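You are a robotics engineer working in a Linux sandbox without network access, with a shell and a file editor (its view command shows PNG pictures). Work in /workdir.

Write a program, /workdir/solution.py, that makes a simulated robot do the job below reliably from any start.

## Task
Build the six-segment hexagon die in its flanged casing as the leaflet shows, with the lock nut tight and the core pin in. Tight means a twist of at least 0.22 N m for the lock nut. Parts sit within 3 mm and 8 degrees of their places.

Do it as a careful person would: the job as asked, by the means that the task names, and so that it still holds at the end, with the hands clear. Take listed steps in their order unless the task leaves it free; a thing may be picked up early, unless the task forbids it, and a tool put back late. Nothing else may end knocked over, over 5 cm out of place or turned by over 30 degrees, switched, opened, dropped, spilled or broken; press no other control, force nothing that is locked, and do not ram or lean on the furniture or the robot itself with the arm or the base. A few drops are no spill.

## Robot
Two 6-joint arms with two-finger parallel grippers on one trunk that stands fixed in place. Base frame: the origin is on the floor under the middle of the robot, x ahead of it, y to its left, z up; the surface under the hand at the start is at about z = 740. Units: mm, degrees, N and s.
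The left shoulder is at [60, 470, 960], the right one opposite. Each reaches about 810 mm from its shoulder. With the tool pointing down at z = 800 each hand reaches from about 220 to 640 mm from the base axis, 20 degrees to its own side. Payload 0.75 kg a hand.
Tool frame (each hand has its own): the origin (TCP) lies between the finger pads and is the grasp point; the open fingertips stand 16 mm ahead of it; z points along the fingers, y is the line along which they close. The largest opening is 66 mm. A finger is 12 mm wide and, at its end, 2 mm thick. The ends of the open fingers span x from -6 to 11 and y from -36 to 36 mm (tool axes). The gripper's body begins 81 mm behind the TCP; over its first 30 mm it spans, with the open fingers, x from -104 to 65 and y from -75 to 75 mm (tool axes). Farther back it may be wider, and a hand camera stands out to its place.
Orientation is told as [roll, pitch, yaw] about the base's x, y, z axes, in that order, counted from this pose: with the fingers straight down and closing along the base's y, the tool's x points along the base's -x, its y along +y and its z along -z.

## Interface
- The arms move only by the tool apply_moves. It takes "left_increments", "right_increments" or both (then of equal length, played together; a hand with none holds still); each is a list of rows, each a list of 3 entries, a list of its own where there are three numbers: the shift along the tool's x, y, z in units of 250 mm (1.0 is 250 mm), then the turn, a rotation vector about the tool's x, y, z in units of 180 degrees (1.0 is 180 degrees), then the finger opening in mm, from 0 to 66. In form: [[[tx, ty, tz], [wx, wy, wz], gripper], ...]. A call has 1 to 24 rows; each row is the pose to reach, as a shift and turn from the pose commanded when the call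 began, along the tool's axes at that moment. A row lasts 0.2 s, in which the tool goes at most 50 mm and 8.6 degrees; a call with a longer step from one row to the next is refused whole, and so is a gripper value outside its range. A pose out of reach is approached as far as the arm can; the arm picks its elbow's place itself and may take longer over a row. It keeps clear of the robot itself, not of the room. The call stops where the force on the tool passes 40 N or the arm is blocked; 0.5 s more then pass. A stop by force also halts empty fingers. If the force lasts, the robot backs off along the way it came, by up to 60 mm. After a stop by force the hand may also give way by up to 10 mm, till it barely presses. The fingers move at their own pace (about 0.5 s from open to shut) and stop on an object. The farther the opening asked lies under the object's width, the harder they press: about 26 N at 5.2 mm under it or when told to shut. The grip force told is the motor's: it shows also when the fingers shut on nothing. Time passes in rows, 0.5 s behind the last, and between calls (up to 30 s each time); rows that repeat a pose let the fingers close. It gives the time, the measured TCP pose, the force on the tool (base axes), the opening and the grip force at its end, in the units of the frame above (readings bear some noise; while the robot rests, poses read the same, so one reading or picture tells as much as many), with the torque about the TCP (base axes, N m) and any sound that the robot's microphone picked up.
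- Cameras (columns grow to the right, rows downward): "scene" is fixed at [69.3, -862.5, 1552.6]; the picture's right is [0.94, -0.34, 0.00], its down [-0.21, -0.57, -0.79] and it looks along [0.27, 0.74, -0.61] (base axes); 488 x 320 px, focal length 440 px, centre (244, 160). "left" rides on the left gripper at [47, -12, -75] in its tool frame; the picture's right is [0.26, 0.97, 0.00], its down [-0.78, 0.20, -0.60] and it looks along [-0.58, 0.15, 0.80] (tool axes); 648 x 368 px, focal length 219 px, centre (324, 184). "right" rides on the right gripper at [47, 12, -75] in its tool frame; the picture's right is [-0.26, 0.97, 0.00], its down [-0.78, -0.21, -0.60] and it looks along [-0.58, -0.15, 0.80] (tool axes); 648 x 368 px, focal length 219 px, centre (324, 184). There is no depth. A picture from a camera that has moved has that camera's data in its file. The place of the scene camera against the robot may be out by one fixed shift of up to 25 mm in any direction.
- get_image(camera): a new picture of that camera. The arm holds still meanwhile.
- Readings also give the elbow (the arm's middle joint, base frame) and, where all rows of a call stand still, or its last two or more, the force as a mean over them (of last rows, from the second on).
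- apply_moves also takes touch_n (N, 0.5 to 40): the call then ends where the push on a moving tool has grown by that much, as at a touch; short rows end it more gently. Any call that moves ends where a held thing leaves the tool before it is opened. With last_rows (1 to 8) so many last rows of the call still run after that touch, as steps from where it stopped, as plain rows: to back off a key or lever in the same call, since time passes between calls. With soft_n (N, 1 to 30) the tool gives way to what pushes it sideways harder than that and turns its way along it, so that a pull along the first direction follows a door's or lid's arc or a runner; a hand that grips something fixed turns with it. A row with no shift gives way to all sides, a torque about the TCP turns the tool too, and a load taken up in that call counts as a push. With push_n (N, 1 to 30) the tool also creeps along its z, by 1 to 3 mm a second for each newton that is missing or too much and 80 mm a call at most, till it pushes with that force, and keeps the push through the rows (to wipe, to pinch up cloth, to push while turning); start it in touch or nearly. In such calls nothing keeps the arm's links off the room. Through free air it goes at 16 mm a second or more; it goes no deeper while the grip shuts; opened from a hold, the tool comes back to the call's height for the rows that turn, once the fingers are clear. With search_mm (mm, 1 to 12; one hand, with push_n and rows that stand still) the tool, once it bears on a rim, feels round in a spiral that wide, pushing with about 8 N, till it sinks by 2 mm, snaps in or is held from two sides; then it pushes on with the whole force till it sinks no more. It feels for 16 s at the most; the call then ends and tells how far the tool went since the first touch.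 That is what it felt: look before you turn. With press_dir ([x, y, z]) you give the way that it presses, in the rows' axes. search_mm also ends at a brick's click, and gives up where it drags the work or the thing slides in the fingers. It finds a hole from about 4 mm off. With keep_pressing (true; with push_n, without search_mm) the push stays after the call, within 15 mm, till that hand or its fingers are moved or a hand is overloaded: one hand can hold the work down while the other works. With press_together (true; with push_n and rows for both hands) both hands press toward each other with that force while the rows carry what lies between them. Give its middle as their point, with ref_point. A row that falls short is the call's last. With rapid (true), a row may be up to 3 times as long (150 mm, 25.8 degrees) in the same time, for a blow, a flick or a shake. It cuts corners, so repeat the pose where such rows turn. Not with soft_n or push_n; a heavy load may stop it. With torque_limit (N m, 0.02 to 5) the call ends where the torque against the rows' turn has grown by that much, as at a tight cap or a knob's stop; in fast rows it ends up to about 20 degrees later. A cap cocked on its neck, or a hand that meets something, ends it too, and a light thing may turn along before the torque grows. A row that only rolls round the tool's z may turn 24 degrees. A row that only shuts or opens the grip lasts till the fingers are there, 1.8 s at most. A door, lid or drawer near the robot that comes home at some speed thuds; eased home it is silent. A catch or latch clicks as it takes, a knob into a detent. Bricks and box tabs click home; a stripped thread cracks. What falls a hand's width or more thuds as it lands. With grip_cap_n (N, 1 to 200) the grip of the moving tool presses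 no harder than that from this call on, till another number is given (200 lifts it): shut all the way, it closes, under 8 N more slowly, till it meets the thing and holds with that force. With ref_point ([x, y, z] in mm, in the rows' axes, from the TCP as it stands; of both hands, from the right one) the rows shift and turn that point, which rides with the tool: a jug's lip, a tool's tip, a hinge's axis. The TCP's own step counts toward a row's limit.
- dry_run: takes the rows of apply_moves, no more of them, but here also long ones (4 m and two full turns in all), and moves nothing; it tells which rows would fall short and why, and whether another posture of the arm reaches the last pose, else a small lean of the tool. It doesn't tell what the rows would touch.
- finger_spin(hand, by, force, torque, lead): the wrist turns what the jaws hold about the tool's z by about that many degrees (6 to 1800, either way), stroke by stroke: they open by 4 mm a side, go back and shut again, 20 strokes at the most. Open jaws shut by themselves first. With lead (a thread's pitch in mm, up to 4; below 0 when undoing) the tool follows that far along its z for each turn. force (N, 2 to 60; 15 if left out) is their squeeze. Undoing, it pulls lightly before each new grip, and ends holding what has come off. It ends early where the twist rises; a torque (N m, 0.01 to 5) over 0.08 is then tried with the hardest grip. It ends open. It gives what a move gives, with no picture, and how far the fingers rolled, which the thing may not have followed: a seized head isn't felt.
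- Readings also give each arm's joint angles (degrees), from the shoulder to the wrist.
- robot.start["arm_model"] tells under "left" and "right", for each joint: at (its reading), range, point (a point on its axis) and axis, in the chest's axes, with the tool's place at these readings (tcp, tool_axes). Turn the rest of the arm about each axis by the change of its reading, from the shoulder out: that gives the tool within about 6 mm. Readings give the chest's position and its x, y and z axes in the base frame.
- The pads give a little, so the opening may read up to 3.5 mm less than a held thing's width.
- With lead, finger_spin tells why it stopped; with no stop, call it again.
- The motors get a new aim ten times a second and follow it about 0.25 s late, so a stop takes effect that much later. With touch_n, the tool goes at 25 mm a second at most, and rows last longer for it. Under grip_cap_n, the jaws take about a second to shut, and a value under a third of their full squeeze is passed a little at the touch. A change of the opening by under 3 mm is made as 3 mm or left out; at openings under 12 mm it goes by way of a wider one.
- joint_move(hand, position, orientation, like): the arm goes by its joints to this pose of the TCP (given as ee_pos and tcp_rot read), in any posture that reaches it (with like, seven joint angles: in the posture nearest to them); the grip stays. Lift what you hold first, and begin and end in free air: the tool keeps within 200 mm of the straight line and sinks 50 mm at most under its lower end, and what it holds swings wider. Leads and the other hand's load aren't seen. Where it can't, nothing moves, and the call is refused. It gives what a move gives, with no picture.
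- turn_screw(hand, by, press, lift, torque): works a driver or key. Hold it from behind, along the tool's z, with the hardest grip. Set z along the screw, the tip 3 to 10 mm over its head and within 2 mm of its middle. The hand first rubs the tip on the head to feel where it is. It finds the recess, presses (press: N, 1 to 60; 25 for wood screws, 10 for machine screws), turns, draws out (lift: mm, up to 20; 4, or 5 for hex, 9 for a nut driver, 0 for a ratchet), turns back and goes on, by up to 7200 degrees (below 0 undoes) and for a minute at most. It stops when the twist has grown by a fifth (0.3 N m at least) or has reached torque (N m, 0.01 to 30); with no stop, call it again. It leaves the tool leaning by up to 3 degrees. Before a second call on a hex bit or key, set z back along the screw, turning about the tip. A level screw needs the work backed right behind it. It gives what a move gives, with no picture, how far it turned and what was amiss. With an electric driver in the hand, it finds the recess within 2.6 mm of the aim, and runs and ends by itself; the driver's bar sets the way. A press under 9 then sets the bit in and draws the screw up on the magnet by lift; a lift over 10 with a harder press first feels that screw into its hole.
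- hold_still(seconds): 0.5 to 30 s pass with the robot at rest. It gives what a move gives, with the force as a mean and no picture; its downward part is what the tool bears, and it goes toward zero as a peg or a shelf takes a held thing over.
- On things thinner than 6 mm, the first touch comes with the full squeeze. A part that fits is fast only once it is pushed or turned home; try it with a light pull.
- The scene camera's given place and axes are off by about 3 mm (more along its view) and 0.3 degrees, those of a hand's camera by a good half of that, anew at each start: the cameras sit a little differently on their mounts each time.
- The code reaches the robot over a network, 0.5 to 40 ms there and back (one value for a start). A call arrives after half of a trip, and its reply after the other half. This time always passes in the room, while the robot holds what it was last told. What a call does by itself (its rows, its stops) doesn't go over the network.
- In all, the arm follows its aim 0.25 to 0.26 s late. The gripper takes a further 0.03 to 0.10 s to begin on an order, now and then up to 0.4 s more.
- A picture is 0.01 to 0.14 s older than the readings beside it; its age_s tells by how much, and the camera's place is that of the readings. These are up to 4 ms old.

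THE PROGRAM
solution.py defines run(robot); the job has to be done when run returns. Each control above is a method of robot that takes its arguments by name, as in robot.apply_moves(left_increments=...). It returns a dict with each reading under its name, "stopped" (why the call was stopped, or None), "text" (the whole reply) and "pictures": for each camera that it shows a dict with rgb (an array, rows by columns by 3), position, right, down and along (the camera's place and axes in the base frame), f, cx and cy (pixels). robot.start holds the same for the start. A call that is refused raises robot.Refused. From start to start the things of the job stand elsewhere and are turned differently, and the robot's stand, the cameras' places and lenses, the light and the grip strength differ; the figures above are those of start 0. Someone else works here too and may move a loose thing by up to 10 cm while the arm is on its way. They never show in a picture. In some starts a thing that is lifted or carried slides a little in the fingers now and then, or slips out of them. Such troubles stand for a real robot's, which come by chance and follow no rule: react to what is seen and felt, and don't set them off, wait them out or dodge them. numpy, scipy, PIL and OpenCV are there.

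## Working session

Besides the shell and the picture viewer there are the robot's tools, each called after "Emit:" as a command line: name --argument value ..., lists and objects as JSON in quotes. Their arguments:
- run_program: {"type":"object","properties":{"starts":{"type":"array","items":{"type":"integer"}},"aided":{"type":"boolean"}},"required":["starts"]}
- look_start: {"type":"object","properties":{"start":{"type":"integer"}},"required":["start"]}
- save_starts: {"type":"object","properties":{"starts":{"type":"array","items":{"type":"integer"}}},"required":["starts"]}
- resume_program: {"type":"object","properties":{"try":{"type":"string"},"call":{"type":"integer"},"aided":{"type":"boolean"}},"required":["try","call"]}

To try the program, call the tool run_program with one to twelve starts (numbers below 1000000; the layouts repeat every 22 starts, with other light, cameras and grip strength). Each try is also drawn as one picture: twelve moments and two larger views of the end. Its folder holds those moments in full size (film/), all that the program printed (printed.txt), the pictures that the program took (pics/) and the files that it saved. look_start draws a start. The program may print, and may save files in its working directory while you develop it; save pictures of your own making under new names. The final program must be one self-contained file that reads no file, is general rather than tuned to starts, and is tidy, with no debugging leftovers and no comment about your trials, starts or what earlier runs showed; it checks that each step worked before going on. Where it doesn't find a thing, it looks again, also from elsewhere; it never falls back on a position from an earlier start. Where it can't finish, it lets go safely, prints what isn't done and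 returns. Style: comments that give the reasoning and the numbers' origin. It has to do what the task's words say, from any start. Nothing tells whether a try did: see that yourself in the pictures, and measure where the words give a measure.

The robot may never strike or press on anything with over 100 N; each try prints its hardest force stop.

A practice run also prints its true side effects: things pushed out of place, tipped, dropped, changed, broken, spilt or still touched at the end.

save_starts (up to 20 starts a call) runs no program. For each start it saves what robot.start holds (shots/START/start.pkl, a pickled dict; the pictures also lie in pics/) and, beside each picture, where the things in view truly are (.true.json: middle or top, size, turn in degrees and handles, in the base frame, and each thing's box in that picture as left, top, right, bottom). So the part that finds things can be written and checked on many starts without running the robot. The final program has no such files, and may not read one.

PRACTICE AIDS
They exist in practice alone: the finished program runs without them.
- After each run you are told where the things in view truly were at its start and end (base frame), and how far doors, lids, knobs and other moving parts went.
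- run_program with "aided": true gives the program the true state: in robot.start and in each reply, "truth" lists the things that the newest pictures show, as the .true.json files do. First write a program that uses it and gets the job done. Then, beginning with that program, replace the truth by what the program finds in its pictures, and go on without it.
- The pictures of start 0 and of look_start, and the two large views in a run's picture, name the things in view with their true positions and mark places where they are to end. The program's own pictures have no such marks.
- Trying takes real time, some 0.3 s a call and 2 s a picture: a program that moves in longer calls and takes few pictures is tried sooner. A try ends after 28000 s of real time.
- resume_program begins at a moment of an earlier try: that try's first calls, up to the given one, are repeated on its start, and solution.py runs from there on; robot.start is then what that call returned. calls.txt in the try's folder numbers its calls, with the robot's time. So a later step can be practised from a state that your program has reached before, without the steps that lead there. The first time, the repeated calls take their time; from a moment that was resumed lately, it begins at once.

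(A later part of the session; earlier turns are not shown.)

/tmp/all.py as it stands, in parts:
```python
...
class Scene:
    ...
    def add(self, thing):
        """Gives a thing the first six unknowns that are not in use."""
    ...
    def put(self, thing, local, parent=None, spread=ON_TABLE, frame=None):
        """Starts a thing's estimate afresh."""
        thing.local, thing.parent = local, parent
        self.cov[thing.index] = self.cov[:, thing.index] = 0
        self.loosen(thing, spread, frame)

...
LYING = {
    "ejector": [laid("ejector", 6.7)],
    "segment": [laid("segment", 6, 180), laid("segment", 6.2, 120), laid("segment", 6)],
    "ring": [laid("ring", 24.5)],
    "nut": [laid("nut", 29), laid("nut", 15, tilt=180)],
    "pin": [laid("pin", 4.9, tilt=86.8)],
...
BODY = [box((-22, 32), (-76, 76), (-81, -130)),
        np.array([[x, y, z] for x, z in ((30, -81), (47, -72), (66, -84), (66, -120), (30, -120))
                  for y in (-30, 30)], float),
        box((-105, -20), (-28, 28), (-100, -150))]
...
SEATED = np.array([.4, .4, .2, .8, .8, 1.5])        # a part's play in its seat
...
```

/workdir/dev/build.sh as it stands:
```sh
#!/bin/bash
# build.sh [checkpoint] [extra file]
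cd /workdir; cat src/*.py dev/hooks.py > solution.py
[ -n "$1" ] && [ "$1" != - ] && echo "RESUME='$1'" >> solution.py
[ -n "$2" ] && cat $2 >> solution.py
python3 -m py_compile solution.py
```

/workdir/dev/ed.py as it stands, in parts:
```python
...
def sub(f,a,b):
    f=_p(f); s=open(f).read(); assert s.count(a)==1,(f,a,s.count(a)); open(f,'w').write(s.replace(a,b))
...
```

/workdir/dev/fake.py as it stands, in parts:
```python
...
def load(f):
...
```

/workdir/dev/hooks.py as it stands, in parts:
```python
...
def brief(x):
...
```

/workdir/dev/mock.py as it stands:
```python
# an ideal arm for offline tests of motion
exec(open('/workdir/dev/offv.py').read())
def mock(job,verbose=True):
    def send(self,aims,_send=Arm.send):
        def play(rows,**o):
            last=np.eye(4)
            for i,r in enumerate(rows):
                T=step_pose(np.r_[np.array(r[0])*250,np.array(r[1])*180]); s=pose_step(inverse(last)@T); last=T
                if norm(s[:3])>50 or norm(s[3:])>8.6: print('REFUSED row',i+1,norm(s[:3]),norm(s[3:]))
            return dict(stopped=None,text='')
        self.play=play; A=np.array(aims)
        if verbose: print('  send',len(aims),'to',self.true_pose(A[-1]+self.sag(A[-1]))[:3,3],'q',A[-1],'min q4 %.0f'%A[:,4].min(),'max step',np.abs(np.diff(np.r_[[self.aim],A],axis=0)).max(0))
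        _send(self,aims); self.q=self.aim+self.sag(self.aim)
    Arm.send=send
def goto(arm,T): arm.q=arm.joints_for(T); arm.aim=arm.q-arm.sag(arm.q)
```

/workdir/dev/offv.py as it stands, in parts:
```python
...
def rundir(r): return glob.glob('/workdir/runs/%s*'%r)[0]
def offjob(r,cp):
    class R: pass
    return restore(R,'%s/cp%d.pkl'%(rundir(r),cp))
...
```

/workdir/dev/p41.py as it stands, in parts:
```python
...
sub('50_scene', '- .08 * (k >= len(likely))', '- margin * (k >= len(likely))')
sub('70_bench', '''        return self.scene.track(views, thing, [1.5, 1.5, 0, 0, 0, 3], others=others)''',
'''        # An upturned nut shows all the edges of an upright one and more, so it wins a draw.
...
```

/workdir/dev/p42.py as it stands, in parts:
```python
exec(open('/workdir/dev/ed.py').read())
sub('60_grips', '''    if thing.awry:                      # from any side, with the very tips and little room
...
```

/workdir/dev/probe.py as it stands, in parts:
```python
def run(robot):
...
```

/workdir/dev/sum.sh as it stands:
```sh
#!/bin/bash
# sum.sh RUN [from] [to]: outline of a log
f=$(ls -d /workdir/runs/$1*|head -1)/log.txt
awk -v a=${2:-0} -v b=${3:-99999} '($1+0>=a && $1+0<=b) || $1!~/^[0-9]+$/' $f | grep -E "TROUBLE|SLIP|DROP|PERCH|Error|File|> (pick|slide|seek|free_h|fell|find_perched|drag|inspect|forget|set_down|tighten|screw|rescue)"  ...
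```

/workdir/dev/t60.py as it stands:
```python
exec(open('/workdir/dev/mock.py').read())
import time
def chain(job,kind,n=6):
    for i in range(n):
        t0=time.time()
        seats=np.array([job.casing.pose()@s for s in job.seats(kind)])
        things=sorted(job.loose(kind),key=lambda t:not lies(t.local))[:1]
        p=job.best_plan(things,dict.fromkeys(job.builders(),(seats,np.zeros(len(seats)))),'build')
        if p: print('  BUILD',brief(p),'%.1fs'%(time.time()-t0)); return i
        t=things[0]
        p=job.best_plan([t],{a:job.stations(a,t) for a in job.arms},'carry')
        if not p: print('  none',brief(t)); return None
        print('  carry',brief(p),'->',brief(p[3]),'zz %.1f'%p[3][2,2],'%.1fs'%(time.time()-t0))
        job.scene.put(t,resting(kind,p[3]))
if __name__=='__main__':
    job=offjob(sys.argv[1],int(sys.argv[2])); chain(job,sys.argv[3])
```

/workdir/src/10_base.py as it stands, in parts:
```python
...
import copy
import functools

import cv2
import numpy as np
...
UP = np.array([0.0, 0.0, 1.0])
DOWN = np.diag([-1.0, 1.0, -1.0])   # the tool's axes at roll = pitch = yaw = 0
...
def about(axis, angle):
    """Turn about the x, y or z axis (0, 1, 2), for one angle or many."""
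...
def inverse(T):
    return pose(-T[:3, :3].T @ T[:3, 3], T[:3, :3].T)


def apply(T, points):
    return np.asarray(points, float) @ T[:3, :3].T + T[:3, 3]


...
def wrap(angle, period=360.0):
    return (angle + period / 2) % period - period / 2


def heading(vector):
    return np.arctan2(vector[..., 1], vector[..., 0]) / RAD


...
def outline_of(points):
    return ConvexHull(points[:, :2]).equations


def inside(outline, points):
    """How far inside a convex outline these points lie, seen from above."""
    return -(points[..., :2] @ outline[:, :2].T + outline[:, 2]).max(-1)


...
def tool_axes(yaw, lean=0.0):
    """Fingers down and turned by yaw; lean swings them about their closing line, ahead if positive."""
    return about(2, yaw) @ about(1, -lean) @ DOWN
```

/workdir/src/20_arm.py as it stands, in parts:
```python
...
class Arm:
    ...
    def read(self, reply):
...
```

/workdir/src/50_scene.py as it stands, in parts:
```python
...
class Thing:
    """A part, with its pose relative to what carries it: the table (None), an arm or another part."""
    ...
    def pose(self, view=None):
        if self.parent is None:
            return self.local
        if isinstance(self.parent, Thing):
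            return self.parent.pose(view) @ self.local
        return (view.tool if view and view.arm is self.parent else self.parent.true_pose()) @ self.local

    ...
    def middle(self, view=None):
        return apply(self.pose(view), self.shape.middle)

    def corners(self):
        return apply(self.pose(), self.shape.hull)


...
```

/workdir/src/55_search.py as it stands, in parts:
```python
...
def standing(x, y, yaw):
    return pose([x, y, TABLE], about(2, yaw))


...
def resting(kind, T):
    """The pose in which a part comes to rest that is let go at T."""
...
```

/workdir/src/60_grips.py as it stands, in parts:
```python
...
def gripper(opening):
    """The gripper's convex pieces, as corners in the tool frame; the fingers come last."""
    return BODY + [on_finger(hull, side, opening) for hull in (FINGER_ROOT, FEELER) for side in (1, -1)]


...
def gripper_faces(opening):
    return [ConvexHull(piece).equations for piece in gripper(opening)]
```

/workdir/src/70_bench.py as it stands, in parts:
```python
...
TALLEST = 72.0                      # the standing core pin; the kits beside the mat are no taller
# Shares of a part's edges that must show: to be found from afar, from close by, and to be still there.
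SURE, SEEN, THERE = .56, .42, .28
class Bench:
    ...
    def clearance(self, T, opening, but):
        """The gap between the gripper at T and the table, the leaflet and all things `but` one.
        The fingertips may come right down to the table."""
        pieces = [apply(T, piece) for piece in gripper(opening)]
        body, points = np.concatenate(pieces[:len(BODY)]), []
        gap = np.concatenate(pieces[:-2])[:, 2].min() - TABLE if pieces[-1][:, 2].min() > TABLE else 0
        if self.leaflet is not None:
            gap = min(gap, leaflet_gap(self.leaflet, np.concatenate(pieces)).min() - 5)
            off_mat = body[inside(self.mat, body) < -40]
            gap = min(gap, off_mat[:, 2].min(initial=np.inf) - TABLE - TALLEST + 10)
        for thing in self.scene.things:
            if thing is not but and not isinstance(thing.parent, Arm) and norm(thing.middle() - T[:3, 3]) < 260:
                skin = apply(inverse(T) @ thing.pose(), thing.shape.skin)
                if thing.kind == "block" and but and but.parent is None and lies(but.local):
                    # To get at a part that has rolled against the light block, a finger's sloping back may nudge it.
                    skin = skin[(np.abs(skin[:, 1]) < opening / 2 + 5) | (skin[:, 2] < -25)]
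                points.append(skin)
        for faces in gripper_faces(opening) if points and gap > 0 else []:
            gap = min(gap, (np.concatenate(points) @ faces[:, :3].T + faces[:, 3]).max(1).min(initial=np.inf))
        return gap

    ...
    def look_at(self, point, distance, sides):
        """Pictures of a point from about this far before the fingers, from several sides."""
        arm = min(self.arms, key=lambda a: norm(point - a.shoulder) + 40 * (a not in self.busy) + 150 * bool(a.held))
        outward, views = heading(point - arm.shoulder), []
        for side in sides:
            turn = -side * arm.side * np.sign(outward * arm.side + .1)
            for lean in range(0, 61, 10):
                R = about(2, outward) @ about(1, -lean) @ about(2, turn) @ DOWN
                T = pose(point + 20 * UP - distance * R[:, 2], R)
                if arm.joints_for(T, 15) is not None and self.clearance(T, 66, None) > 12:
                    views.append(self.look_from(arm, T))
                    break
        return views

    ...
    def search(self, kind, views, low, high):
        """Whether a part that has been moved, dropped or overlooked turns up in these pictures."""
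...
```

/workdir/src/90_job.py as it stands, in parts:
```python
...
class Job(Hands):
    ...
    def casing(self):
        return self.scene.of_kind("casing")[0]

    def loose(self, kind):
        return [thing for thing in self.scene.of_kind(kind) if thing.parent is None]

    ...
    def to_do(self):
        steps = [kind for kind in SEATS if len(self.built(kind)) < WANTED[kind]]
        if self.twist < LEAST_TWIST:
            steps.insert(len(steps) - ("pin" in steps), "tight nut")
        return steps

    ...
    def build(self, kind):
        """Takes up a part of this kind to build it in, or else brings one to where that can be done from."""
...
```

```bash
cd /workdir && cat > /tmp/a2.py <<'E'
import pickle,re
out=pickle.load(open('runs/037_start0/probe.pkl','rb'))
for y,z,yaw,lean,t in out:
    m=re.search(r'short: row ([\d, ]+) \(row (\d+): ([^;]*); short by ([\d.]+)',t)
    if not m: print(y,z,yaw,lean,t[:80]); continue
    rows=[int(r) for r in m[1].split(',')]
    k=24
    while k in rows: k-=1
    print(y,z,yaw,lean,'last ok x',380-10*(k-1),'first',m[2],m[3][:32],m[4])
E
python3 /tmp/a2.py | awk '{printf "%s | ", $0; if (NR%2==0) print ""}' | sed 's/the arm would meet the robot.s b/BODY/g; s/last ok //g' | cut -c1-200
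```

```text
0 760 0 -30 x 190 first 1 joint 2 at its end (1 is at the  44.0 | 0 760 0 0 x 240 first 16 BODY 7.0 | 
0 760 0 30 x 280 first 12 BODY 6.0 | 0 760 45 -30 x 220 first 18 BODY 10.0 | 
0 760 45 0 x 240 first 16 BODY 11.0 | 0 760 45 30 x 280 first 12 BODY 4.0 | 
0 760 90 -30 x 260 first 14 BODY 4.0 | 0 760 90 0 x 260 first 14 BODY 4.0 | 
0 760 90 30 x 390 first 1 joint 2 at its end (1 is at the  59.0 | 0 760 -45 -30 x 220 first 1 joint 2 at its end (1 is at the  81.0 | 
0 760 -45 0 x 240 first 16 BODY 12.0 | 0 760 -45 30 x 280 first 12 BODY 5.0 | 
0 760 -90 -30 x 390 first 1 joint 2 at its end (1 is at the  79.0 | 0 760 -90 0 x 260 first 14 BODY 4.0 | 
0 760 -90 30 x 260 first 14 BODY 4.0 | 0 760 180 -30 x 340 first 6 BODY 6.0 | 
0 760 180 0 x 210 first 19 BODY 5.0 | 0 760 180 30 x 190 first 1 joint 2 at its end (1 is at the  33.0 | 
0 800 0 0 x 200 first 20 BODY 7.0 | 0 800 90 0 x 240 first 16 BODY 5.0 | 
0 800 -90 0 x 240 first 16 BODY 5.0 | 0 800 180 0 x 200 first 20 BODY 9.0 | 
0 860 0 0 every row is in reach | 0 860 90 0 every row is in reach | 
0 860 -90 0 every row is in reach | 0 860 180 0 every row is in reach | 
90 760 0 -30 x 190 first 21 BODY 6.0 | 90 760 0 0 x 240 first 16 BODY 7.0 | 
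90 760 0 30 x 280 first 12 BODY 6.0 | 90 760 45 -30 x 220 first 18 BODY 10.0 | 
90 760 45 0 x 240 first 16 BODY 11.0 | 90 760 45 30 x 280 first 12 BODY 4.0 | 
90 760 90 -30 x 260 first 14 BODY 4.0 | 90 760 90 0 x 260 first 14 BODY 4.0 | 
90 760 90 30 x 260 first 14 BODY 4.0 | 90 760 -45 -30 x 220 first 1 joint 2 at its end (1 is at the  4.0 | 
90 760 -45 0 x 240 first 16 BODY 12.0 | 90 760 -45 30 x 280 first 12 BODY 5.0 | 
90 760 -90 -30 x 260 first 14 BODY 4.0 | 90 760 -90 0 x 260 first 14 BODY 4.0 | 
90 760 -90 30 x 260 first 14 BODY 4.0 | 90 760 180 -30 x 340 first 6 BODY 6.0 | 
90 760 180 0 x 210 first 19 BODY 5.0 | 90 760 180 30 x 190 first 21 BODY 4.0 | 
90 800 0 0 x 200 first 20 BODY 7.0 | 90 800 90 0 x 240 first 16 BODY 5.0 | 
90 800 -90 0 x 240 first 16 BODY 5.0 | 90 800 180 0 x 200 first 20 BODY 9.0 | 
90 860 0 0 every row is in reach | 90 860 90 0 every row is in reach | 
90 860 -90 0 every row is in reach | 90 860 180 0 every row is in reach | 
170 760 0 -30 x 190 first 21 BODY 6.0 | 170 760 0 0 x 240 first 16 BODY 7.0 | 
170 760 0 30 x 280 first 12 BODY 6.0 | 170 760 45 -30 x 220 first 18 BODY 10.0 | 
170 760 45 0 x 240 first 16 BODY 11.0 | 170 760 45 30 x 280 first 12 BODY 4.0 | 
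170 760 90 -30 x 260 first 14 BODY 4.0 | 170 760 90 0 x 260 first 14 BODY 4.0 | 
170 760 90 30 x 260 first 14 BODY 4.0 | 170 760 -45 -30 x 220 first 18 BODY 10.0 | 
170 760 -45 0 x 240 first 16 BODY 12.0 | 170 760 -45 30 x 280 first 1 the arm can't take that pose fro 7.0 | 
170 760 -90 -30 x 260 first 14 BODY 4.0 | 170 760 -90 0 x 260 first 14 BODY 4.0 | 
170 760 -90 30 x 260 first 14 BODY 4.0 | 170 760 180 -30 x 340 first 6 BODY 6.0 | 
170 760 180 0 x 210 first 19 BODY 5.0 | 170 760 180 30 x 190 first 21 BODY 4.0 | 
170 800 0 0 x 200 first 20 BODY 7.0 | 170 800 90 0 x 240 first 16 BODY 5.0 | 
170 800 -90 0 x 240 first 16 BODY 5.0 | 170 800 180 0 x 200 first 20 BODY 9.0 | 
170 860 0 0 every row is in reach | 170 860 90 0 every row is in reach | 
170 860 -90 0 every row is in reach | 170 860 180 0 every row is in reach | 
250 760 0 -30 x 190 first 21 BODY 6.0 | 250 760 0 0 x 240 first 16 BODY 7.0 | 
250 760 0 30 x 280 first 12 BODY 6.0 | 250 760 45 -30 x 220 first 18 BODY 10.0 | 
250 760 45 0 x 240 first 16 BODY 11.0 | 250 760 45 30 x 280 first 12 BODY 4.0 | 
250 760 90 -30 x 260 first 14 BODY 4.0 | 250 760 90 0 x 260 first 14 BODY 4.0 | 
250 760 90 30 x 260 first 14 BODY 4.0 | 250 760 -45 -30 x 220 first 18 BODY 10.0 | 
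250 760 -45 0 x 240 first 16 BODY 12.0 | 250 760 -45 30 x 270 first 1 the arm can't take that pose fro 27.0 | 
250 760 -90 -30 x 260 first 14 BODY 4.0 | 250 760 -90 0 x 260 first 14 BODY 4.0 | 
250 760 -90 30 x 260 first 14 BODY 4.0 | 250 760 180 -30 x 340 first 6 BODY 6.0 | 
250 760 180 0 x 210 first 19 BODY 5.0 | 250 760 180 30 x 190 first 21 BODY 4.0 | 
250 800 0 0 x 200 first 20 BODY 7.0 | 250 800 90 0 x 240 first 16 BODY 5.0 | 
250 800 -90 0 x 240 first 16 BODY 5.0 | 250 800 180 0 x 200 first 20 BODY 9.0 | 
250 860 0 0 every row is in reach | 250 860 90 0 every row is in reach | 
250 860 -90 0 every row is in reach | 250 860 180 0 every row is in reach | 
330 760 0 -30 x 190 first 21 BODY 7.0 | 330 760 0 0 x 240 first 16 BODY 6.0 | 
330 760 0 30 x 280 first 12 BODY 6.0 | 330 760 45 -30 x 220 first 18 BODY 10.0 | 
330 760 45 0 x 240 first 16 BODY 11.0 | 330 760 45 30 x 280 first 12 BODY 4.0 | 
330 760 90 -30 x 260 first 14 BODY 4.0 | 330 760 90 0 x 260 first 14 BODY 4.0 | 
330 760 90 30 x 260 first 14 BODY 4.0 | 330 760 -45 -30 x 220 first 18 BODY 10.0 | 
330 760 -45 0 x 240 first 16 BODY 11.0 | 330 760 -45 30 x 280 first 12 BODY 6.0 | 
330 760 -90 -30 x 260 first 14 BODY 4.0 | 330 760 -90 0 x 260 first 14 BODY 4.0 | 
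330 760 -90 30 x 260 first 14 BODY 4.0 | 330 760 180 -30 x 340 first 6 BODY 6.0 | 
330 760 180 0 x 210 first 19 BODY 5.0 | 330 760 180 30 x 190 first 21 BODY 4.0 | 
330 800 0 0 x 200 first 20 BODY 7.0 | 330 800 90 0 x 240 first 16 BODY 5.0 | 
330 800 -90 0 x 240 first 16 BODY 5.0 | 330 800 180 0 x 200 first 20 BODY 9.0 | 
330 860 0 0 every row is in reach | 330 860 90 0 every row is in reach | 
330 860 -90 0 every row is in reach | 330 860 180 0 every row is in reach | 
```

```bash
cd /workdir && cat > /tmp/a3.py <<'E'
exec(open('/workdir/dev/mock.py').read())
import re
out=pickle.load(open('runs/037_start0/probe.pkl','rb'))
D={}
for y,z,yaw,lean,t in out:
    m=re.search(r'short: row ([\d, ]+) \(row (\d+): ([^;]*); short by ([\d.]+)',t)
    if m and 'body' in m[3]: D.setdefault((z,yaw,lean),[]).append(380-10*(int(m[2])-1)+float(m[4]))
D={k:np.median(v) for k,v in D.items()}
def boundary(z,yaw,lean,Z0,op=66):
    # x of the tool minus the least x of the gripper below Z0
    T=pose([0,0,z],tool_axes(yaw,lean)); best=1e9
    for piece in gripper(op):
        P=apply(T,piece); lo=P[P[:,2]<=Z0]; hi=P[P[:,2]>Z0]
        if len(lo): best=min(best,lo[:,0].min())
        for a in lo:
            for b in hi: best=min(best,(a+(b-a)*(Z0-a[2])/(b[2]-a[2]))[0])
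    return best
for Z0 in (830,840,850,855,860,865,870,880):
    print(Z0,np.array([x+boundary(*k,Z0) for k,x in D.items()]).round().astype(int))
print(list(D))
E
OMP_NUM_THREADS=1 python3 /tmp/a3.py; grep -n "FINGER_ROOT\|FEELER =" src/*.py | head -4
```

```text
830 [ 213  159  167  167  166  171  172  168  167  172  171  174  177  179  180  180  182  170  171  171  174  167]
840 [ 177  159  167  166  161  171  171  167  162  171  171  170  177  174  164  164  173  170  171  171  174  167]
850 [ 171  159  167  165  157  171  171  166  158  171  171  170  177  174  156  156  173  170  171  171  174  167]
855 [ 171  159  167  165  155  171  171  166  156  171  171  170  177  174  155  155  173  170  171  171  174  167]
860 [ 171  159  167  165  155  171  171  166  156  171  171  170  100  173  154  154  171  170  171  171  174  167]
865 [ 171  159  167  165  155  171  171  166  156  171  171  170  100  173  153  153  171  170  171  171  174  167]
870 [ 171  159  167  165  155  171  171  166  156  171  171  170  100  173  153  153  171  170  171  171  174  167]
880 [ 171  159  167  165  155  171  171  166  156  171  171  170  100  137  152  152  171  170  171  171  174  167]
[(760, 0, 0), (760, 0, 30), (760, 45, -30), (760, 45, 0), (760, 45, 30), (760, 90, -30), (760, 90, 0), (760, -45, 0), (760, -45, 30), (760, -90, 0), (760, -90, 30), (760, 180, -30), (760, 180, 0), (800, 0, 0), (800, 90, 0), (800, -90, 0), (800, 180, 0), (760, 0, -30), (760, 90, 30), (760, -90, -30), (760, 180, 30), (760, -45, -30)]
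src/30_shapes.py:123:FEELER = FINGER + [0, 0, 2] * (FINGER[:, 2:] > 0)       # the tips touch 2 mm ahead of what the camera shows of them
src/30_shapes.py:124:FINGER_ROOT = np.array([[x, y, z] for x in (-26, 23)
src/40_view.py:25:            for hull in (FINGER, FINGER_ROOT):
src/60_grips.py:102:    return BODY + [on_finger(hull, side, opening) for hull in (FINGER_ROOT, FEELER) for side in (1, -1)]
```

```bash
cd /workdir && cat dev/ed.py && cat > /tmp/e1.py <<'E'
exec(open('dev/ed.py').read())
sub('70_bench','''# Shares of a part's edges that must show''','''# The front of the robot's stand, which runs along the bench. The arm stops short of it at x = 177 up to
# z = 858, as dry_run shows; 5 mm more allow for the arm's errors.
STAND = np.array([[182, y, z] for y in range(-140, 141, 10) for z in range(740, 861, 10)], float)
# Shares of a part's edges that must show''')
sub('70_bench','''        """The gap between the gripper at T and the table, the leaflet and all things `but` one.
        The fingertips may come right down to the table."""
        pieces = [apply(T, piece) for piece in gripper(opening)]
        body, points = np.concatenate(pieces[:len(BODY)]), []
''','''        """The gap between the gripper at T and the table, the robot's stand, the leaflet and all things
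        `but` one. The fingertips may come right down to the table."""
        pieces = [apply(T, piece) for piece in gripper(opening)]
        body, points = np.concatenate(pieces[:len(BODY)]), [apply(inverse(T), STAND + [0, T[1, 3], 0])]
''')
sub('70_bench','''gripper_faces(opening) if points and gap > 0 else []''','''gripper_faces(opening) if gap > 0 else []''')
sub('70_bench','''            for lean in range(0, 61, 10):
                R = about(2, outward) @ about(1, -lean) @ about(2, turn) @ DOWN
                T = pose(point + 20 * UP - distance * R[:, 2], R)
''','''            for farther, lean in itertools.product((0, 55), range(0, 61, 10)):
                R = about(2, outward) @ about(1, -lean) @ about(2, turn) @ DOWN
                T = pose(point + 20 * UP - (distance + farther) * R[:, 2], R)
''')
sub('10_base','import functools\n','import functools\nimport itertools\n')
E
python3 /tmp/e1.py; cat dev/lib.py | head -20; cat dev/why.py; OMP_NUM_THREADS=1 python3 dev/t60.py 036_start121 286 segment; cat dev/all12.sh; grep -n "BENCH =" src/*.py
```

```text
def _p(f): return '/workdir/'+f if '/' in f else '/workdir/src/%s.py'%f
def sub(f,a,b):
    f=_p(f); s=open(f).read(); assert s.count(a)==1,(f,a,s.count(a)); open(f,'w').write(s.replace(a,b))
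def between(f,a,b,new):
    f=_p(f); s=open(f).read(); i=s.index(a); j=s.index(b,i) if b else len(s); open(f,'w').write(s[:i]+new+s[j:])
import sys,pickle,json,glob,time; sys.path.insert(0,'/workdir/dev')
for _f in sorted(glob.glob('/workdir/src/*.py')): exec(compile(open(_f).read(),_f,'exec'))
from mont import montage
np.set_printoptions(precision=2,suppress=True,linewidth=220,floatmode='fixed',sign=' ')
NAMES={'flanged casing':'casing','hex ejector':'ejector','carbide segment':'segment','clamp ring':'ring','lock nut':'nut','core pin':'pin','pin block':'block'}
def truth(s):
    out={}
    for f in glob.glob(f'/workdir/shots/{s%22}/pics/*.true.json'):
        for t in json.load(open(f))['things']: out[(t['name'],*t['centre'])]=t
    return [(NAMES.get(t['name'],t['name']),np.array(t['centre']),t['yaw'],t['tilt']) for t in out.values()]
def survey(s):
    st,LOG=pickle.load(open(glob.glob(f'/workdir/runs/*_start{s}/survey.pkl')[0],'rb'))
    class R: start=st
    arms={n:Arm(R,n) for n in ('left','right')}; views=[]
    for n,tag,pic,q,o in LOG:
        arms[n].q=q; arms[n].opening=o; views.append(View(arms[n],pic))
    return R,list(arms.values()),views
def ortho(v,im=None,box=(150,800,-550,600),sc=1.5,z=740):
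    X,Y=np.meshgrid(np.arange(box[1],box[0],-sc),np.arange(box[3],box[2],-sc),indexing='ij'); P=np.stack([X,Y,X*0+z],-1)
    return (v.rgb[:,:,::-1] if im is None else im)[v.spot(P)],v.sees(P)
# why.py run cp kind: which grips there are on the lying part
exec(open('/workdir/dev/mock.py').read())
job=offjob(sys.argv[1],int(sys.argv[2])); t=[t for t in job.loose(sys.argv[3]) if lies(t.local) or t.awry][0]
print([brief(x) for x in job.scene.things if x.parent is None and norm(x.middle()-t.middle())<130],'axis',t.pose()[:3,2],'x',t.pose()[:3,0],'in mat %.0f'%inside(job.mat,t.middle()))
R=[]
for g in grips(t,'slide'):
    T=t.pose()@g.tool
    for a in job.arms:
        e=max(job.ease(a,T),job.ease(a,job.stand_off(T)))
        if e<np.inf: R.append((job.clearance(T,g.opening,t),a.name,'w%.0f'%g.width,T[:3,3],T[:3,2],'ease %.1f'%e))
for r in sorted(R,key=lambda r:-r[0])[:5]: print('%.1f'%r[0],*r[1:])
  none segment@[ 211.4  170.9  746.2]
export OMP_NUM_THREADS=1; cd /workdir; (timeout 500 python3 dev/an12.py 0 1 2 3 4 5 6 7 8 9 10 2>&1 | cut -c1-330 | tail -30) > /tmp/a.txt & (timeout 500 python3 dev/an12.py 11 12 13 14 15 16 17 18 19 20 21 2>&1 | cut -c1-330 | tail -30) > /tmp/b.txt; wait; cat /tmp/a.txt /tmp/b.txt
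src/55_search.py:5:BENCH = np.array([[200.0, -440.0], [720.0, 520.0]])     # where a part within the arms' reach can be
```

```bash
cd /workdir && ls dev; cat dev/mc.py 2>/dev/null
```

```text
all12.sh
an1.py
an10.py
an11.py
an12.py
an13.py
an14.py
an15.py
an16.py
an17.py
an18.py
an2.py
an20.py
an22.py
an3.py
an4.py
an5.py
an6.py
an7.py
an8.py
an9.py
base0.py
base1.py
bias.py
blob0.py
build.sh
cal1.pkl
crop.py
dims.py
drops.py
ed.py
exp1.py
exp2.py
fake.py
hooks.py
kin.py
layouts.py
lg.sh
lib.py
mc.py
mc2.py
mock.py
mont.py
offv.py
ov.py
p40.py
p41.py
p42.py
perch.py
plot.py
probe.py
slips.py
sum.sh
t112.py
t113.py
t114.py
t115.py
t116.py
t46.py
t46b.py
t57.py
t60.py
t60b.py
t61.py
t61b.py
t63.py
t74.py
t91.py
tgb.py
vis0.py
why.py
x1.py
x2.py
x3.py
x30.py
x31.py
x32.py
# Monte Carlo: mc.py kind run... ; a part dropped near where it stood; can it be got to the casing?
exec(open('/workdir/dev/mock.py').read())
import io,copy as cp_
Dev.out=io.StringIO(); kind=sys.argv[1]; rng=np.random.default_rng(1); tot=[0,0]; fails=[]
def play(job):
    def pick(arm,t,g):
        job._g=(arm,t,g)
    job.pick=pick
    job.set_down=lambda arm,place:job.scene.put(job._g[1],resting(job._g[1].kind,place))
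    job.slide=lambda arm,t,g,place:job.scene.put(t,place)
    job.slide_die=lambda s:job.scene.put(job.casing,pose(s*[1,1,0])@job.casing.local)
    def build_in(arm,t): job.scene.put(t,t.seat,job.casing,SEATED)
    job.build_in=build_in
    for i in range(7):
        try: job.build(kind)
        except Trouble: return None
        if not job.loose(kind): return i
for r in sys.argv[2:]:
    cps=sorted(int(f.split('cp')[-1][:-4]) for f in glob.glob(rundir(r)+'/cp*.pkl'))
    if kind=='pin': c=next((c for c in cps if offjob(r,c).to_do()==['pin']),None)
    else: c=next(c for c in cps if offjob(r,c).to_do()[0]=='segment')
    if c is None: continue
    res=[]
    while len(res)<10:
        job=offjob(r,c); ts=job.loose(kind); t=ts[len(res)%len(ts)]; p=t.middle()[:2]+rng.normal(size=2)*(45 if kind=='pin' else 20)
        job.scene.things=[x for x in job.scene.things if x.kind!=kind or x.parent is not None]
        T=standing(*p,rng.uniform(0,360))@LYING[kind][rng.integers(len(LYING[kind]))]; f=Thing(kind,T)
        if any(inside(outline_of(x.corners()),apply(T,f.shape.points)).max()>0 for x in job.scene.things if x.parent is None): continue
        job.scene.add(f); n=play(job); res.append('-' if n is None else str(n)); tot[n is None]+=1
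        if n is None:
            b=[x for x in job.scene.things if x.parent is None and x is not f]; d=min(-inside(outline_of(x.corners()),apply(f.local,f.shape.points)).max() for x in b)
            fails.append('(%d,%d r%d g%d)'%(*f.middle()[:2],min(norm((f.middle()-a.shoulder)[:2]) for a in job.arms),d))
    print(r[-2:],''.join(res),end='; ',flush=True)
print(tot,' '.join(fails))
```

```bash
cd /workdir && export OMP_NUM_THREADS=1; python3 dev/why.py 036_start121 286 segment; cat > dev/mc3.py <<'E'
# Monte Carlo: mc3.py kind seed run... ; a part lying near the robot's stand
exec(open('/workdir/dev/mock.py').read())
import io
Dev.out=io.StringIO(); kind=sys.argv[1]; rng=np.random.default_rng(int(sys.argv[2])); tot={}; fails=[]
def play(job):
    job.pick=lambda arm,t,g:setattr(job,'_g',(arm,t,g))
    job.set_down=lambda arm,place:job.scene.put(job._g[1],resting(job._g[1].kind,place))
    job.slide=lambda arm,t,g,place:job.scene.put(t,place)
    job.slide_die=lambda s:job.scene.put(job.casing,pose(s*[1,1,0])@job.casing.local)
    job.build_in=lambda arm,t: job.scene.put(t,t.seat,job.casing,SEATED)
    for i in range(9):
        try: job.build(kind)
        except Trouble: return None
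        if not job.loose(kind): return i
for r in sys.argv[3:]:
    cps=[c for c in sorted(int(f.split('cp')[-1][:-4]) for f in glob.glob(rundir(r)+'/cp*.pkl')) if c<9000 and offjob(r,c).to_do()[0]==kind and offjob(r,c).loose(kind)]
    n=0
    while n<8:
        job=offjob(r,rng.choice(cps)); p=rng.uniform([205,-250],[300,250]); job.lost=[]
        job.scene.things=[x for x in job.scene.things if x.kind!=kind or x.parent is not None]
        T=standing(*p,rng.uniform(0,360))@LYING[kind][rng.integers(len(LYING[kind]))]; f=Thing(kind,T)
        if any(inside(outline_of(x.corners()),apply(T,f.shape.points)).max()>0 for x in job.scene.things if x.parent is None): continue
        job.scene.add(f); desc='(%d,%d a%d xz%.1f)'%(*f.middle()[:2],wrap(heading(T[:3,2]),180),T[2,0]); key=int(f.middle()[0]//25*25)
        res=play(job); n+=1; tot.setdefault(key,[0,0])[res is None]+=1
        if res is None: fails.append(desc)
print(sorted(tot.items()),' '.join(fails))
E
nproc; (timeout 500 python3 dev/mc3.py segment 1 036_start121 036_start122 036_start123 036_start124 2>&1 | tail -3 | cut -c1-900) & (timeout 500 python3 dev/mc3.py pin 1 036_start125 036_start122 036_start123 2>&1 | tail -3 | cut -c1-900); wait
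```

```text
['segment@[ 211.4  170.9  746.2]'] axis [-1.0 -0.0  0.0] x [ 0.0 -0.9  0.5] in mat -13
20.7 left w16 [ 214.4  169.2  761.2] [-0.5 -0.0 -0.9] ease 0.9
20.4 left w16 [ 217.5  169.2  760.0] [-0.7 -0.0 -0.7] ease 0.9
19.7 left w16 [ 216.5  169.2  760.6] [-0.6 -0.0 -0.8] ease 0.9
19.4 left w16 [ 215.5  169.2  760.9] [-0.6 -0.0 -0.8] ease 0.9
19.4 left w16 [ 221.8  169.3  755.7] [-0.6 -0.0 -0.8] ease 0.0
1
[(200, [3, 5]), (225, [3, 1]), (250, [4, 1]), (275, [7, 0])] (236,144 a-70 xz-1.0) (224,-118 a-89 xz-1.0) (216,61 a-80 xz-1.0) (253,5 a-88 xz-1.0) (223,151 a68 xz-1.0) (212,177 a-49 xz-1.0) (205,72 a79 xz-1.0)
[(200, [4, 0]), (225, [12, 0]), (250, [4, 0]), (275, [12, 0])] 
```

```bash
cd /workdir && export OMP_NUM_THREADS=1; cat > /tmp/a4.py <<'E'
exec(open('/workdir/dev/mock.py').read())
import io
print([T[2,0] for T in LYING['segment']])
for (x,y,a) in [(236,144,-70),(253,5,-88),(212,177,-49)]:
    job=offjob('036_start121',286); job.lost=[]
    job.scene.things=[t for t in job.scene.things if t.kind!='segment' or t.parent is not None]
    rest=[T for T in LYING['segment'] if T[2,0]<-.9][0]
    f=Thing('segment',standing(x,y,a)@rest); job.scene.add(f)
    def pick(arm,t,g): job._g=(arm,t,g); print('  pick',arm.name,brief(t),brief(g),(t.pose()@g.tool)[:3,2])
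    def sd(arm,place): job.scene.put(job._g[1],resting(job._g[1].kind,place)); print('  down',brief(job._g[1]),job._g[1].local[2,0],place[2,0],'ax',heading(place[:3,2]))
    def sl(arm,t,g,place): job.scene.put(t,place); print('  slide',brief(t))
    job.pick=pick; job.set_down=sd; job.slide=sl
    job.build_in=lambda arm,t: job.scene.put(t,t.seat,job.casing,SEATED)
    Dev.out=io.StringIO()
    for i in range(9):
        try: job.build('segment')
        except Trouble as e: print(e); break
        if not job.loose('segment'): print('ok'); break
E
python3 /tmp/a4.py; grep -n "LYING" -A6 src/30_shapes.py | head -50; grep -n "def resting" -A22 src/*.py
```

```text
[np.float64(1.0), np.float64(0.4999999999999998), np.float64(-1.0)]
  pick left segment@[ 236.0  144.0  746.0] grip(lean 90 w 27) [-0.5 -0.2 -0.8]
  down segment@[ 300.0  184.0  746.2] 0.4999999999999998 -6.123233995736766e-17 ax 0.0
  pick left segment@[ 300.0  184.0  746.2] grip(lean 90 w 27) [-0.0 -0.3 -1.0]
  down segment@[ 324.0  172.0  746.0] 1.0 1.0 ax 0.0
  pick left segment@[ 324.0  172.0  746.0] grip(lean 60 w 21) [-0.5  0.0 -0.9]
  down segment@[ 336.0  148.0  754.0] 0.0 0.0 ax 0.0
  pick left segment@[ 336.0  148.0  754.0] grip(lean 0 w 12) [ 0.0  0.0 -1.0]
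ok
  slide segment@[ 288.0  124.0  746.0]
  pick left segment@[ 288.0  124.0  746.0] grip(lean 90 w 27) [-0.6 -0.0 -0.8]
  down segment@[ 300.0  184.0  746.2] 0.4999999999999998 -6.123233995736766e-17 ax 0.0
  pick left segment@[ 300.0  184.0  746.2] grip(lean 90 w 27) [-0.0 -0.3 -1.0]
  down segment@[ 324.0  172.0  746.0] 1.0 1.0 ax 0.0
  pick left segment@[ 324.0  172.0  746.0] grip(lean 60 w 21) [-0.5  0.0 -0.9]
  down segment@[ 336.0  148.0  754.0] 0.0 0.0 ax 0.0
  pick left segment@[ 336.0  148.0  754.0] grip(lean 0 w 12) [ 0.0  0.0 -1.0]
ok
  pick left segment@[ 212.0  177.0  746.0] grip(lean 90 w 27) [-0.6 -0.5 -0.6]
  down segment@[ 300.0  172.0  746.2] 0.4999999999999998 -6.123233995736766e-17 ax 0.0
  pick left segment@[ 300.0  172.0  746.2] grip(lean 90 w 27) [-0.0 -0.3 -1.0]
  down segment@[ 324.0  184.0  746.0] 1.0 1.0 ax -19.999999999999993
  pick left segment@[ 324.0  184.0  746.0] grip(lean 60 w 21) [-0.5  0.2 -0.9]
  down segment@[ 336.0  160.0  754.0] 0.0 0.0 ax 0.0
  pick left segment@[ 336.0  160.0  754.0] grip(lean 0 w 12) [ 0.0  0.0 -1.0]
ok
src/55_search.py:42:def resting(kind, T):
src/55_search.py-43-    """The pose in which a part comes to rest that is let go at T."""
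src/55_search.py-44-    T = x_down(kind, T)
src/55_search.py-45-    rest = max([np.eye(4)] + LYING.get(kind, []), key=lambda rest: rest[2, :3] @ T[2, :3])
src/55_search.py-46-    turn = T[:3, :3] @ rest[:3, :3].T
src/55_search.py-47-    yaw = np.arctan2(turn[1, 0] - turn[0, 1], turn[0, 0] + turn[1, 1]) / RAD
src/55_search.py-48-    return standing(*apply(T, SHAPES[kind].middle)[:2], yaw) @ rest
src/55_search.py-49-
src/55_search.py-50-
src/55_search.py-51-def match(views, shape, poses, shifts, above=0.0):
src/55_search.py-52-    """How well the views show the shape at each pose, moved by each shift; 0.25 and more is good.
src/55_search.py-53-
src/55_search.py-54-    Only edges `above` the table count. Few visible edges lower the score.
src/55_search.py-55-    """
src/55_search.py-56-    tallies = np.zeros((2, len(poses), len(shifts)))
src/55_search.py-57-    centre = shifts.mean(0)
src/55_search.py-58-    middle = apply(poses[0], shape.middle) + centre
src/55_search.py-59-    probes = middle + np.r_[shifts[::7] - centre, np.eye(3) * shape.radius, -np.eye(3) * shape.radius]
src/55_search.py-60-    for view in views:
src/55_search.py-61-        distance = norm(middle - view.T[:3, 3])
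src/55_search.py-62-        for k, T in enumerate(poses if distance < 480 and view.sees(probes, 600).any() else []):
src/55_search.py-63-            points, tangents = shape.sketch(apply(inverse(T), view.T[:3, 3] - centre))
src/55_search.py-64-            points = apply(T, points)
```

```bash
cd /workdir && export OMP_NUM_THREADS=1; python3 - <<'E'
s=open('dev/mc3.py').read()
s=s.replace("""    job.pick=lambda arm,t,g:setattr(job,'_g',(arm,t,g))
    job.set_down=lambda arm,place:job.scene.put(job._g[1],resting(job._g[1].kind,place))
    job.slide=lambda arm,t,g,place:job.scene.put(t,place)""","""    H=job.H=[]
    job.pick=lambda arm,t,g:(setattr(job,'_g',(arm,t,g)),H.append('pick %s %s'%(arm.name[0],t.kind[:3])))
    job.set_down=lambda arm,place:(job.scene.put(job._g[1],resting(job._g[1].kind,place)),H.append('%d,%d xz%.1f'%(*place[:2,3],place[2,0])))
    job.slide=lambda arm,t,g,place:(job.scene.put(t,place),H.append('slide %s %d,%d'%(t.kind[:3],*place[:2,3])))""")
s=s.replace("except Trouble: return None","except Trouble as e: H.append(str(e)); return None")
s=s.replace("if res is None: fails.append(desc)","if res is None: fails.append('\\n'+desc+str(job.H)+brief(job.casing)+str(len(job.loose(kind))))")
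open('dev/mc3.py','w').write(s)
E
timeout 500 python3 dev/mc3.py segment 1 036_start121 036_start122 036_start123 036_start124 2>&1 | tail -9 | cut -c1-500
```

```text
[(200, [4, 0]), (225, [12, 0]), (250, [4, 0]), (275, [12, 0])] 
```

```bash
cd /workdir && bash dev/all12.sh | cut -c1-150; dev/build.sh runs/036_start121/cp286.pkl; tail -30 dev/hooks.py | cut -c1-200
```

```text
0 13 1s l:eje20>(276,-32) r:eje0 r:seg0 r:seg0 r:SLIDEcas0>(300,-10) l:seg0 l:seg0 l:seg10 l:seg30>(444,88) l:seg0 l:rin0 r:nut0 r:pin10
1 12 1s r:eje0 r:seg0 r:SLIDEcas0>(300,-10) l:seg0 l:seg0 l:seg0 l:seg0 r:seg30>(552,-296) r:seg0 r:rin0 l:nut0 r:pin0
2 12 1s l:SLIDEcas15>(480,120) r:eje0>(336,4) l:eje0 l:seg0 l:seg0 l:seg0 l:seg0 l:SLIDEcas0>(320,0) r:seg10 r:rin10 r:nut0 r:pin30
3 12 1s l:SLIDEcas0>(290,30) r:eje0 l:seg0 l:seg0 l:seg0 l:seg0 l:seg5 l:seg20>(540,220) l:seg0 r:rin0 l:nut0 r:pin20
4 13 1s l:eje0 l:seg0 l:seg10 l:seg10 l:SLIDEcas0>(300,10) r:seg5 r:seg15>(444,-92) r:seg0 l:seg25>(456,100) l:seg0 l:rin0 r:nut0 r:pin35
5 14 1s l:SLIDEcas5>(510,180) r:eje55>(324,4) l:eje0 l:seg0 l:seg0 l:seg0 l:seg0 l:seg0 l:seg10 l:SLIDEcas0>(320,0) r:rin30>(456,-104) r:rin0 r:nut0 r
6 15 2s l:SLIDEcas25>(460,110) r:eje10>(266,23 L180) l:eje40>(288,64) l:eje0 l:seg0 l:seg0 l:seg10 l:seg5 l:SLIDEcas0>(320,0) r:seg0 l:seg45>(468,112)
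7 15 1s r:eje20 r:seg0 r:SLIDEcas0>(290,-30) l:seg0 r:seg35>(480,-128) r:seg0 l:seg25>(468,112) l:seg0 r:seg25>(492,-140) r:seg0 l:seg40>(528,196) l:s
8 13 1s l:SLIDEcas15>(480,140) r:eje0>(276,40) l:eje0 l:seg0 l:seg0 l:seg0 l:seg0 l:seg5 l:SLIDEcas0>(320,0) r:seg5 l:rin5 r:nut0 r:pin10
9 13 1s l:eje60>(528,196) l:eje0 l:seg0 l:seg0 l:seg0 l:seg10 l:SLIDEcas0>(300,10) r:seg0 r:seg0 r:rin0 r:nut20>(456,-104) r:nut0 r:pin15
10 14 1s l:SLIDEcas0>(320,0) r:eje40>(480,-128) r:eje0 l:seg0 l:seg0 l:seg5 l:seg5 r:seg35>(480,-128) r:seg0 l:seg25>(528,196) l:seg0 l:rin0 r:nut0 r:
11 12 1s l:eje0 l:seg0 l:seg0 l:seg0 l:seg10 l:SLIDEcas0>(320,0) r:seg0 r:seg20>(540,-224) r:seg0 r:rin0 r:nut0 r:pin5
12 15 1s l:SLIDEcas5>(450,100) l:SLIDEcas0>(300,10) r:eje0 r:seg0 l:seg0 r:seg5 r:seg20>(456,-104) r:seg0 r:seg35>(480,-128) r:seg0 r:seg30>(492,-140)
13 12 1s r:eje10 r:seg0 r:seg0 r:seg0 r:seg10 r:SLIDEcas0>(320,0) l:seg0 l:seg0 r:rin0 r:nut20>(480,-128) r:nut0 r:pin0
14 12 1s r:SLIDEcas0>(340,0) l:eje20 l:seg0 l:seg0 l:seg0 l:seg0 l:seg10 l:seg25>(468,112) l:seg0 l:rin0 r:nut0 r:pin30
15 12 1s r:eje0>(312,16) l:eje0 l:seg0 l:seg0 l:seg0 l:seg0 l:seg0 l:seg10 l:rin0 l:SLIDEcas0>(300,10) r:nut0 r:pin20
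16 13 1s l:eje20 l:seg0 l:seg0 l:seg0 l:seg0 l:SLIDEcas0>(300,10) r:seg0 l:seg20>(552,244) l:seg0 r:rin0 l:nut35>(468,112) l:nut0 r:pin5
17 15 2s l:SLIDEcas5>(530,210) r:eje25>(288,-20) l:eje0 l:seg0 l:seg0 l:seg0 l:seg0 r:seg10>(336,4) l:seg0 r:seg0>(312,-8) l:seg0 l:rin0 l:nut20>(456,
18 13 1s l:eje15 l:seg0 l:seg0 l:seg0 l:seg0 l:seg0 l:seg0 l:rin25>(480,124) l:rin0 l:SLIDEcas0>(300,10) l:nut10>(420,64) l:nut0 r:pin0
19 14 1s r:eje5 r:seg10 r:SLIDEcas0>(320,0) l:seg0 l:seg5 l:seg25>(420,64) l:seg0 l:seg25>(468,112) l:seg0 r:seg20>(504,-320) r:seg0 l:rin0 r:nut0 r:p
20 12 1s r:eje0 r:seg0 r:seg0 r:seg0 r:seg5 r:SLIDEcas0>(300,-10) l:seg0 l:seg0 l:rin0 l:nut30>(432,76) l:nut0 r:pin5
21 16 2s r:eje0 l:seg0>(276,-20) r:seg0 l:seg15>(288,-44) r:seg0 l:seg0>(276,-20) r:seg0 l:seg0>(276,-20) r:seg0 l:seg0>(276,-20) r:seg0 l:seg0>(276,-
    r = _roll(self, by, rate, **k); log('roll', by, k, '->', r, 'F', np.array(self.reply[self.name + '_wrist_force']), 'z %.1f q %.0f' % (self.true_pose()[2, 3] - TABLE, self.q[5])); return r
Arm.roll = roll
_leave = Job.leave_nut
def leave(self, arm, nut, turned):
    _leave(self, arm, nut, turned); log('nut at %.1f' % nut.seat[2, 3], *([tr('lock nut'), tr('casing')] if Dev.truth else []))
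Job.leave_nut = leave
_perched = Bench.find_perched
def find_perched(self, kind, base, likely):
    _p = globals()['perches']; S = []; _s = self.scene.support
    def p(views, shape, known):
        pickle.dump(dict(kind=kind, truth=Dev.truth, likely=likely, things=[(t.kind, t.pose(), isinstance(t.parent, Thing), t is base) for t in self.scene.things if not isinstance(t.parent, Arm)],
            views=[dict(rgb=v.rgb, f=v.f, c=v.centre, T=v.T, tool=v.tool, opening=v.opening, mount=v.arm.mount) for v in views]), open('perch%d.pkl' % Dev.calls, 'wb'))
        S.append(views); return _p(views, shape, known)
    globals()['perches'] = p; Dev.quiet = True
    try: t = _perched(self, kind, base, likely)
    finally: globals()['perches'] = _p; Dev.quiet = False
    log('PERCH', kind, 'on', base.kind, t and '%.2f %s tilt %d' % (_s(S[0], t), t.middle() - base.middle(), np.degrees(np.arccos(t.local[2, 2]))), Dev.truth and [u for u in tr(kind) if u[2] > 757 or u
    return t
Bench.find_perched = find_perched
def run(robot):
    Dev.out = open('log.txt', 'w'); robot = Spy(robot)
    try:
        if RESUME and robot.start['clock'] > 1: job = restore(robot, min(RESUME.split(','), key=lambda p: abs(max(a['reply']['clock'] for a in pickle.load(open('/workdir/' + p, 'rb'))['arms']) - robot
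        else: job = Job(robot)
        Dev.job = job
        (EXTRA or Job.run)(job)
    except Exception as e:
        log(traceback.format_exc()); print('EXC', repr(e))
    print('calls', Dev.calls, 'real %.0f cpu %.0f' % (time.time() - Dev.t0, time.process_time()), {k[:5]: (Dev.cnt[k], int(v)) for k, v in Dev.wait.items()})
RESUME = None; EXTRA = None
```

Emit:
resume_program --try "runs/036_start121" --call 286

```text
start 121: the program ran to its end; ended at 1123 s after 364 calls; force stops 0; side effects: none; picture: runs/038_start121/film.png
truly, at the start (base frame, mm): flanged casing middle [394.0, 50.0, 757.0], turned 128.0 degrees; hex ejector middle [297.0, 41.0, 759.0], turned -173.0 degrees; carbide segment middle [582.0, -94.0, 754.0], turned 146.0 degrees; carbide segment middle [352.0, 252.0, 754.0], turned -17.0 degrees; carbide segment middle [527.0, 181.0, 754.0], turned -130.0 degrees; carbide segment middle [386.0, -80.0, 754.0], turned -137.0 degrees; carbide segment middle [306.0, -3.0, 754.0], turned 80.0 degrees; carbide segment middle [338.0, -52.0, 754.0], turned -52.0 degrees; clamp ring middle [274.0, -151.0, 748.0], turned 30.0 degrees; core pin middle [519.0, -128.0, 779.0], turned -70.0 degrees; lock nut middle [420.0, -171.0, 755.0], turned 90.0 degrees; pin block middle [512.0, -109.0, 753.0], turned -70.0 degrees
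truly, at the end (base frame, mm): flanged casing middle [305.0, 5.0, 757.0], turned 106.0 degrees; hex ejector middle [305.0, 5.0, 767.0], turned -134.0 degrees; carbide segment middle [296.0, -4.0, 776.0], turned -134.0 degrees; carbide segment middle [317.0, 2.0, 776.0], turned -14.0 degrees; carbide segment middle [309.0, -7.0, 776.0], turned -74.0 degrees; carbide segment middle [293.0, 8.0, 776.0], turned 166.0 degrees; carbide segment middle [314.0, 14.0, 776.0], turned 46.0 degrees; carbide segment middle [301.0, 18.0, 776.0], turned 106.0 degrees; clamp ring middle [305.0, 5.0, 782.0], turned 106.0 degrees; core pin middle [305.0, 6.0, 781.0], turned 17.0 degrees; lock nut middle [305.0, 5.0, 781.0], turned 46.0 degrees; thumb nut middle [285.0, 450.0, 748.0], turned -90.0 degrees; keeper disc middle [390.0, 425.0, 748.0], turned -75.0 degrees; pin block middle [510.0, -110.0, 753.0], turned -72.0 degrees; yellow hexagon punch middle [510.0, 415.0, 778.0], turned -90.0 degrees; cassette base middle [415.0, 580.0, 769.0], turned -90.0 degrees
Trouble: the left arm's move ended early (stopped in row 7 (left hand): the held thing left the tool; the commanded pose is now the measured one)
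The die is built; the nut bore 0.38 N m.
calls 650 real 1186 cpu 35 {'apply': (291, 640), 'get_i': (62, 57), 'joint': (11, 6)}
```

```bash
cd /workdir; dev/sum.sh 038_start121 2>/dev/null | grep -v inspect | head -50 | cut -c1-170
```

```text
286 > drag segment@[211 170 746] 
286 > slide left segment@[211 170 746] ( 115 w 16) [314 172 746] y-89
302 > pick left segment@[300 170 746] ( 90 w 27)
313 SLIP at (array([299.9, 160.8, 755]), 'segment') [307.6, 154.8, 783] [263.0, -420.9, 994]
314 TROUBLE the left arm's move ended early (stopped in row 7 (left hand): the held thing left the t
314 > forget segment@[299 171 774]
316 > seek segment [299 171 740]
333 > pick left segment@[303 177 746] ( 60 w 21)
346 > set_down left [324 160 740] y20
356 > pick left segment@[322 159 754] ( 0 w 12)
390 > slide left casing@[391 48 757] ( 0 w 50) [310 0 740] y128
406 > pick right segment@[383 -82 754] ( 0 w 12)
442 > pick right segment@[581 -97 754] ( 20 w 12)
455 > set_down right [540 -224 740] y140
465 > pick right segment@[542 -222 754] ( 0 w 12)
499 > pick right ring@[269 -154 748] ( 0 w 49)
528 > pick right nut@[417 -174 755] ( 0 w 58)
559 > screw
609 > tighten right nut@[299 -1 780]
619 > pick right pin@[518 -132 779] ( 5 w 12)
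```

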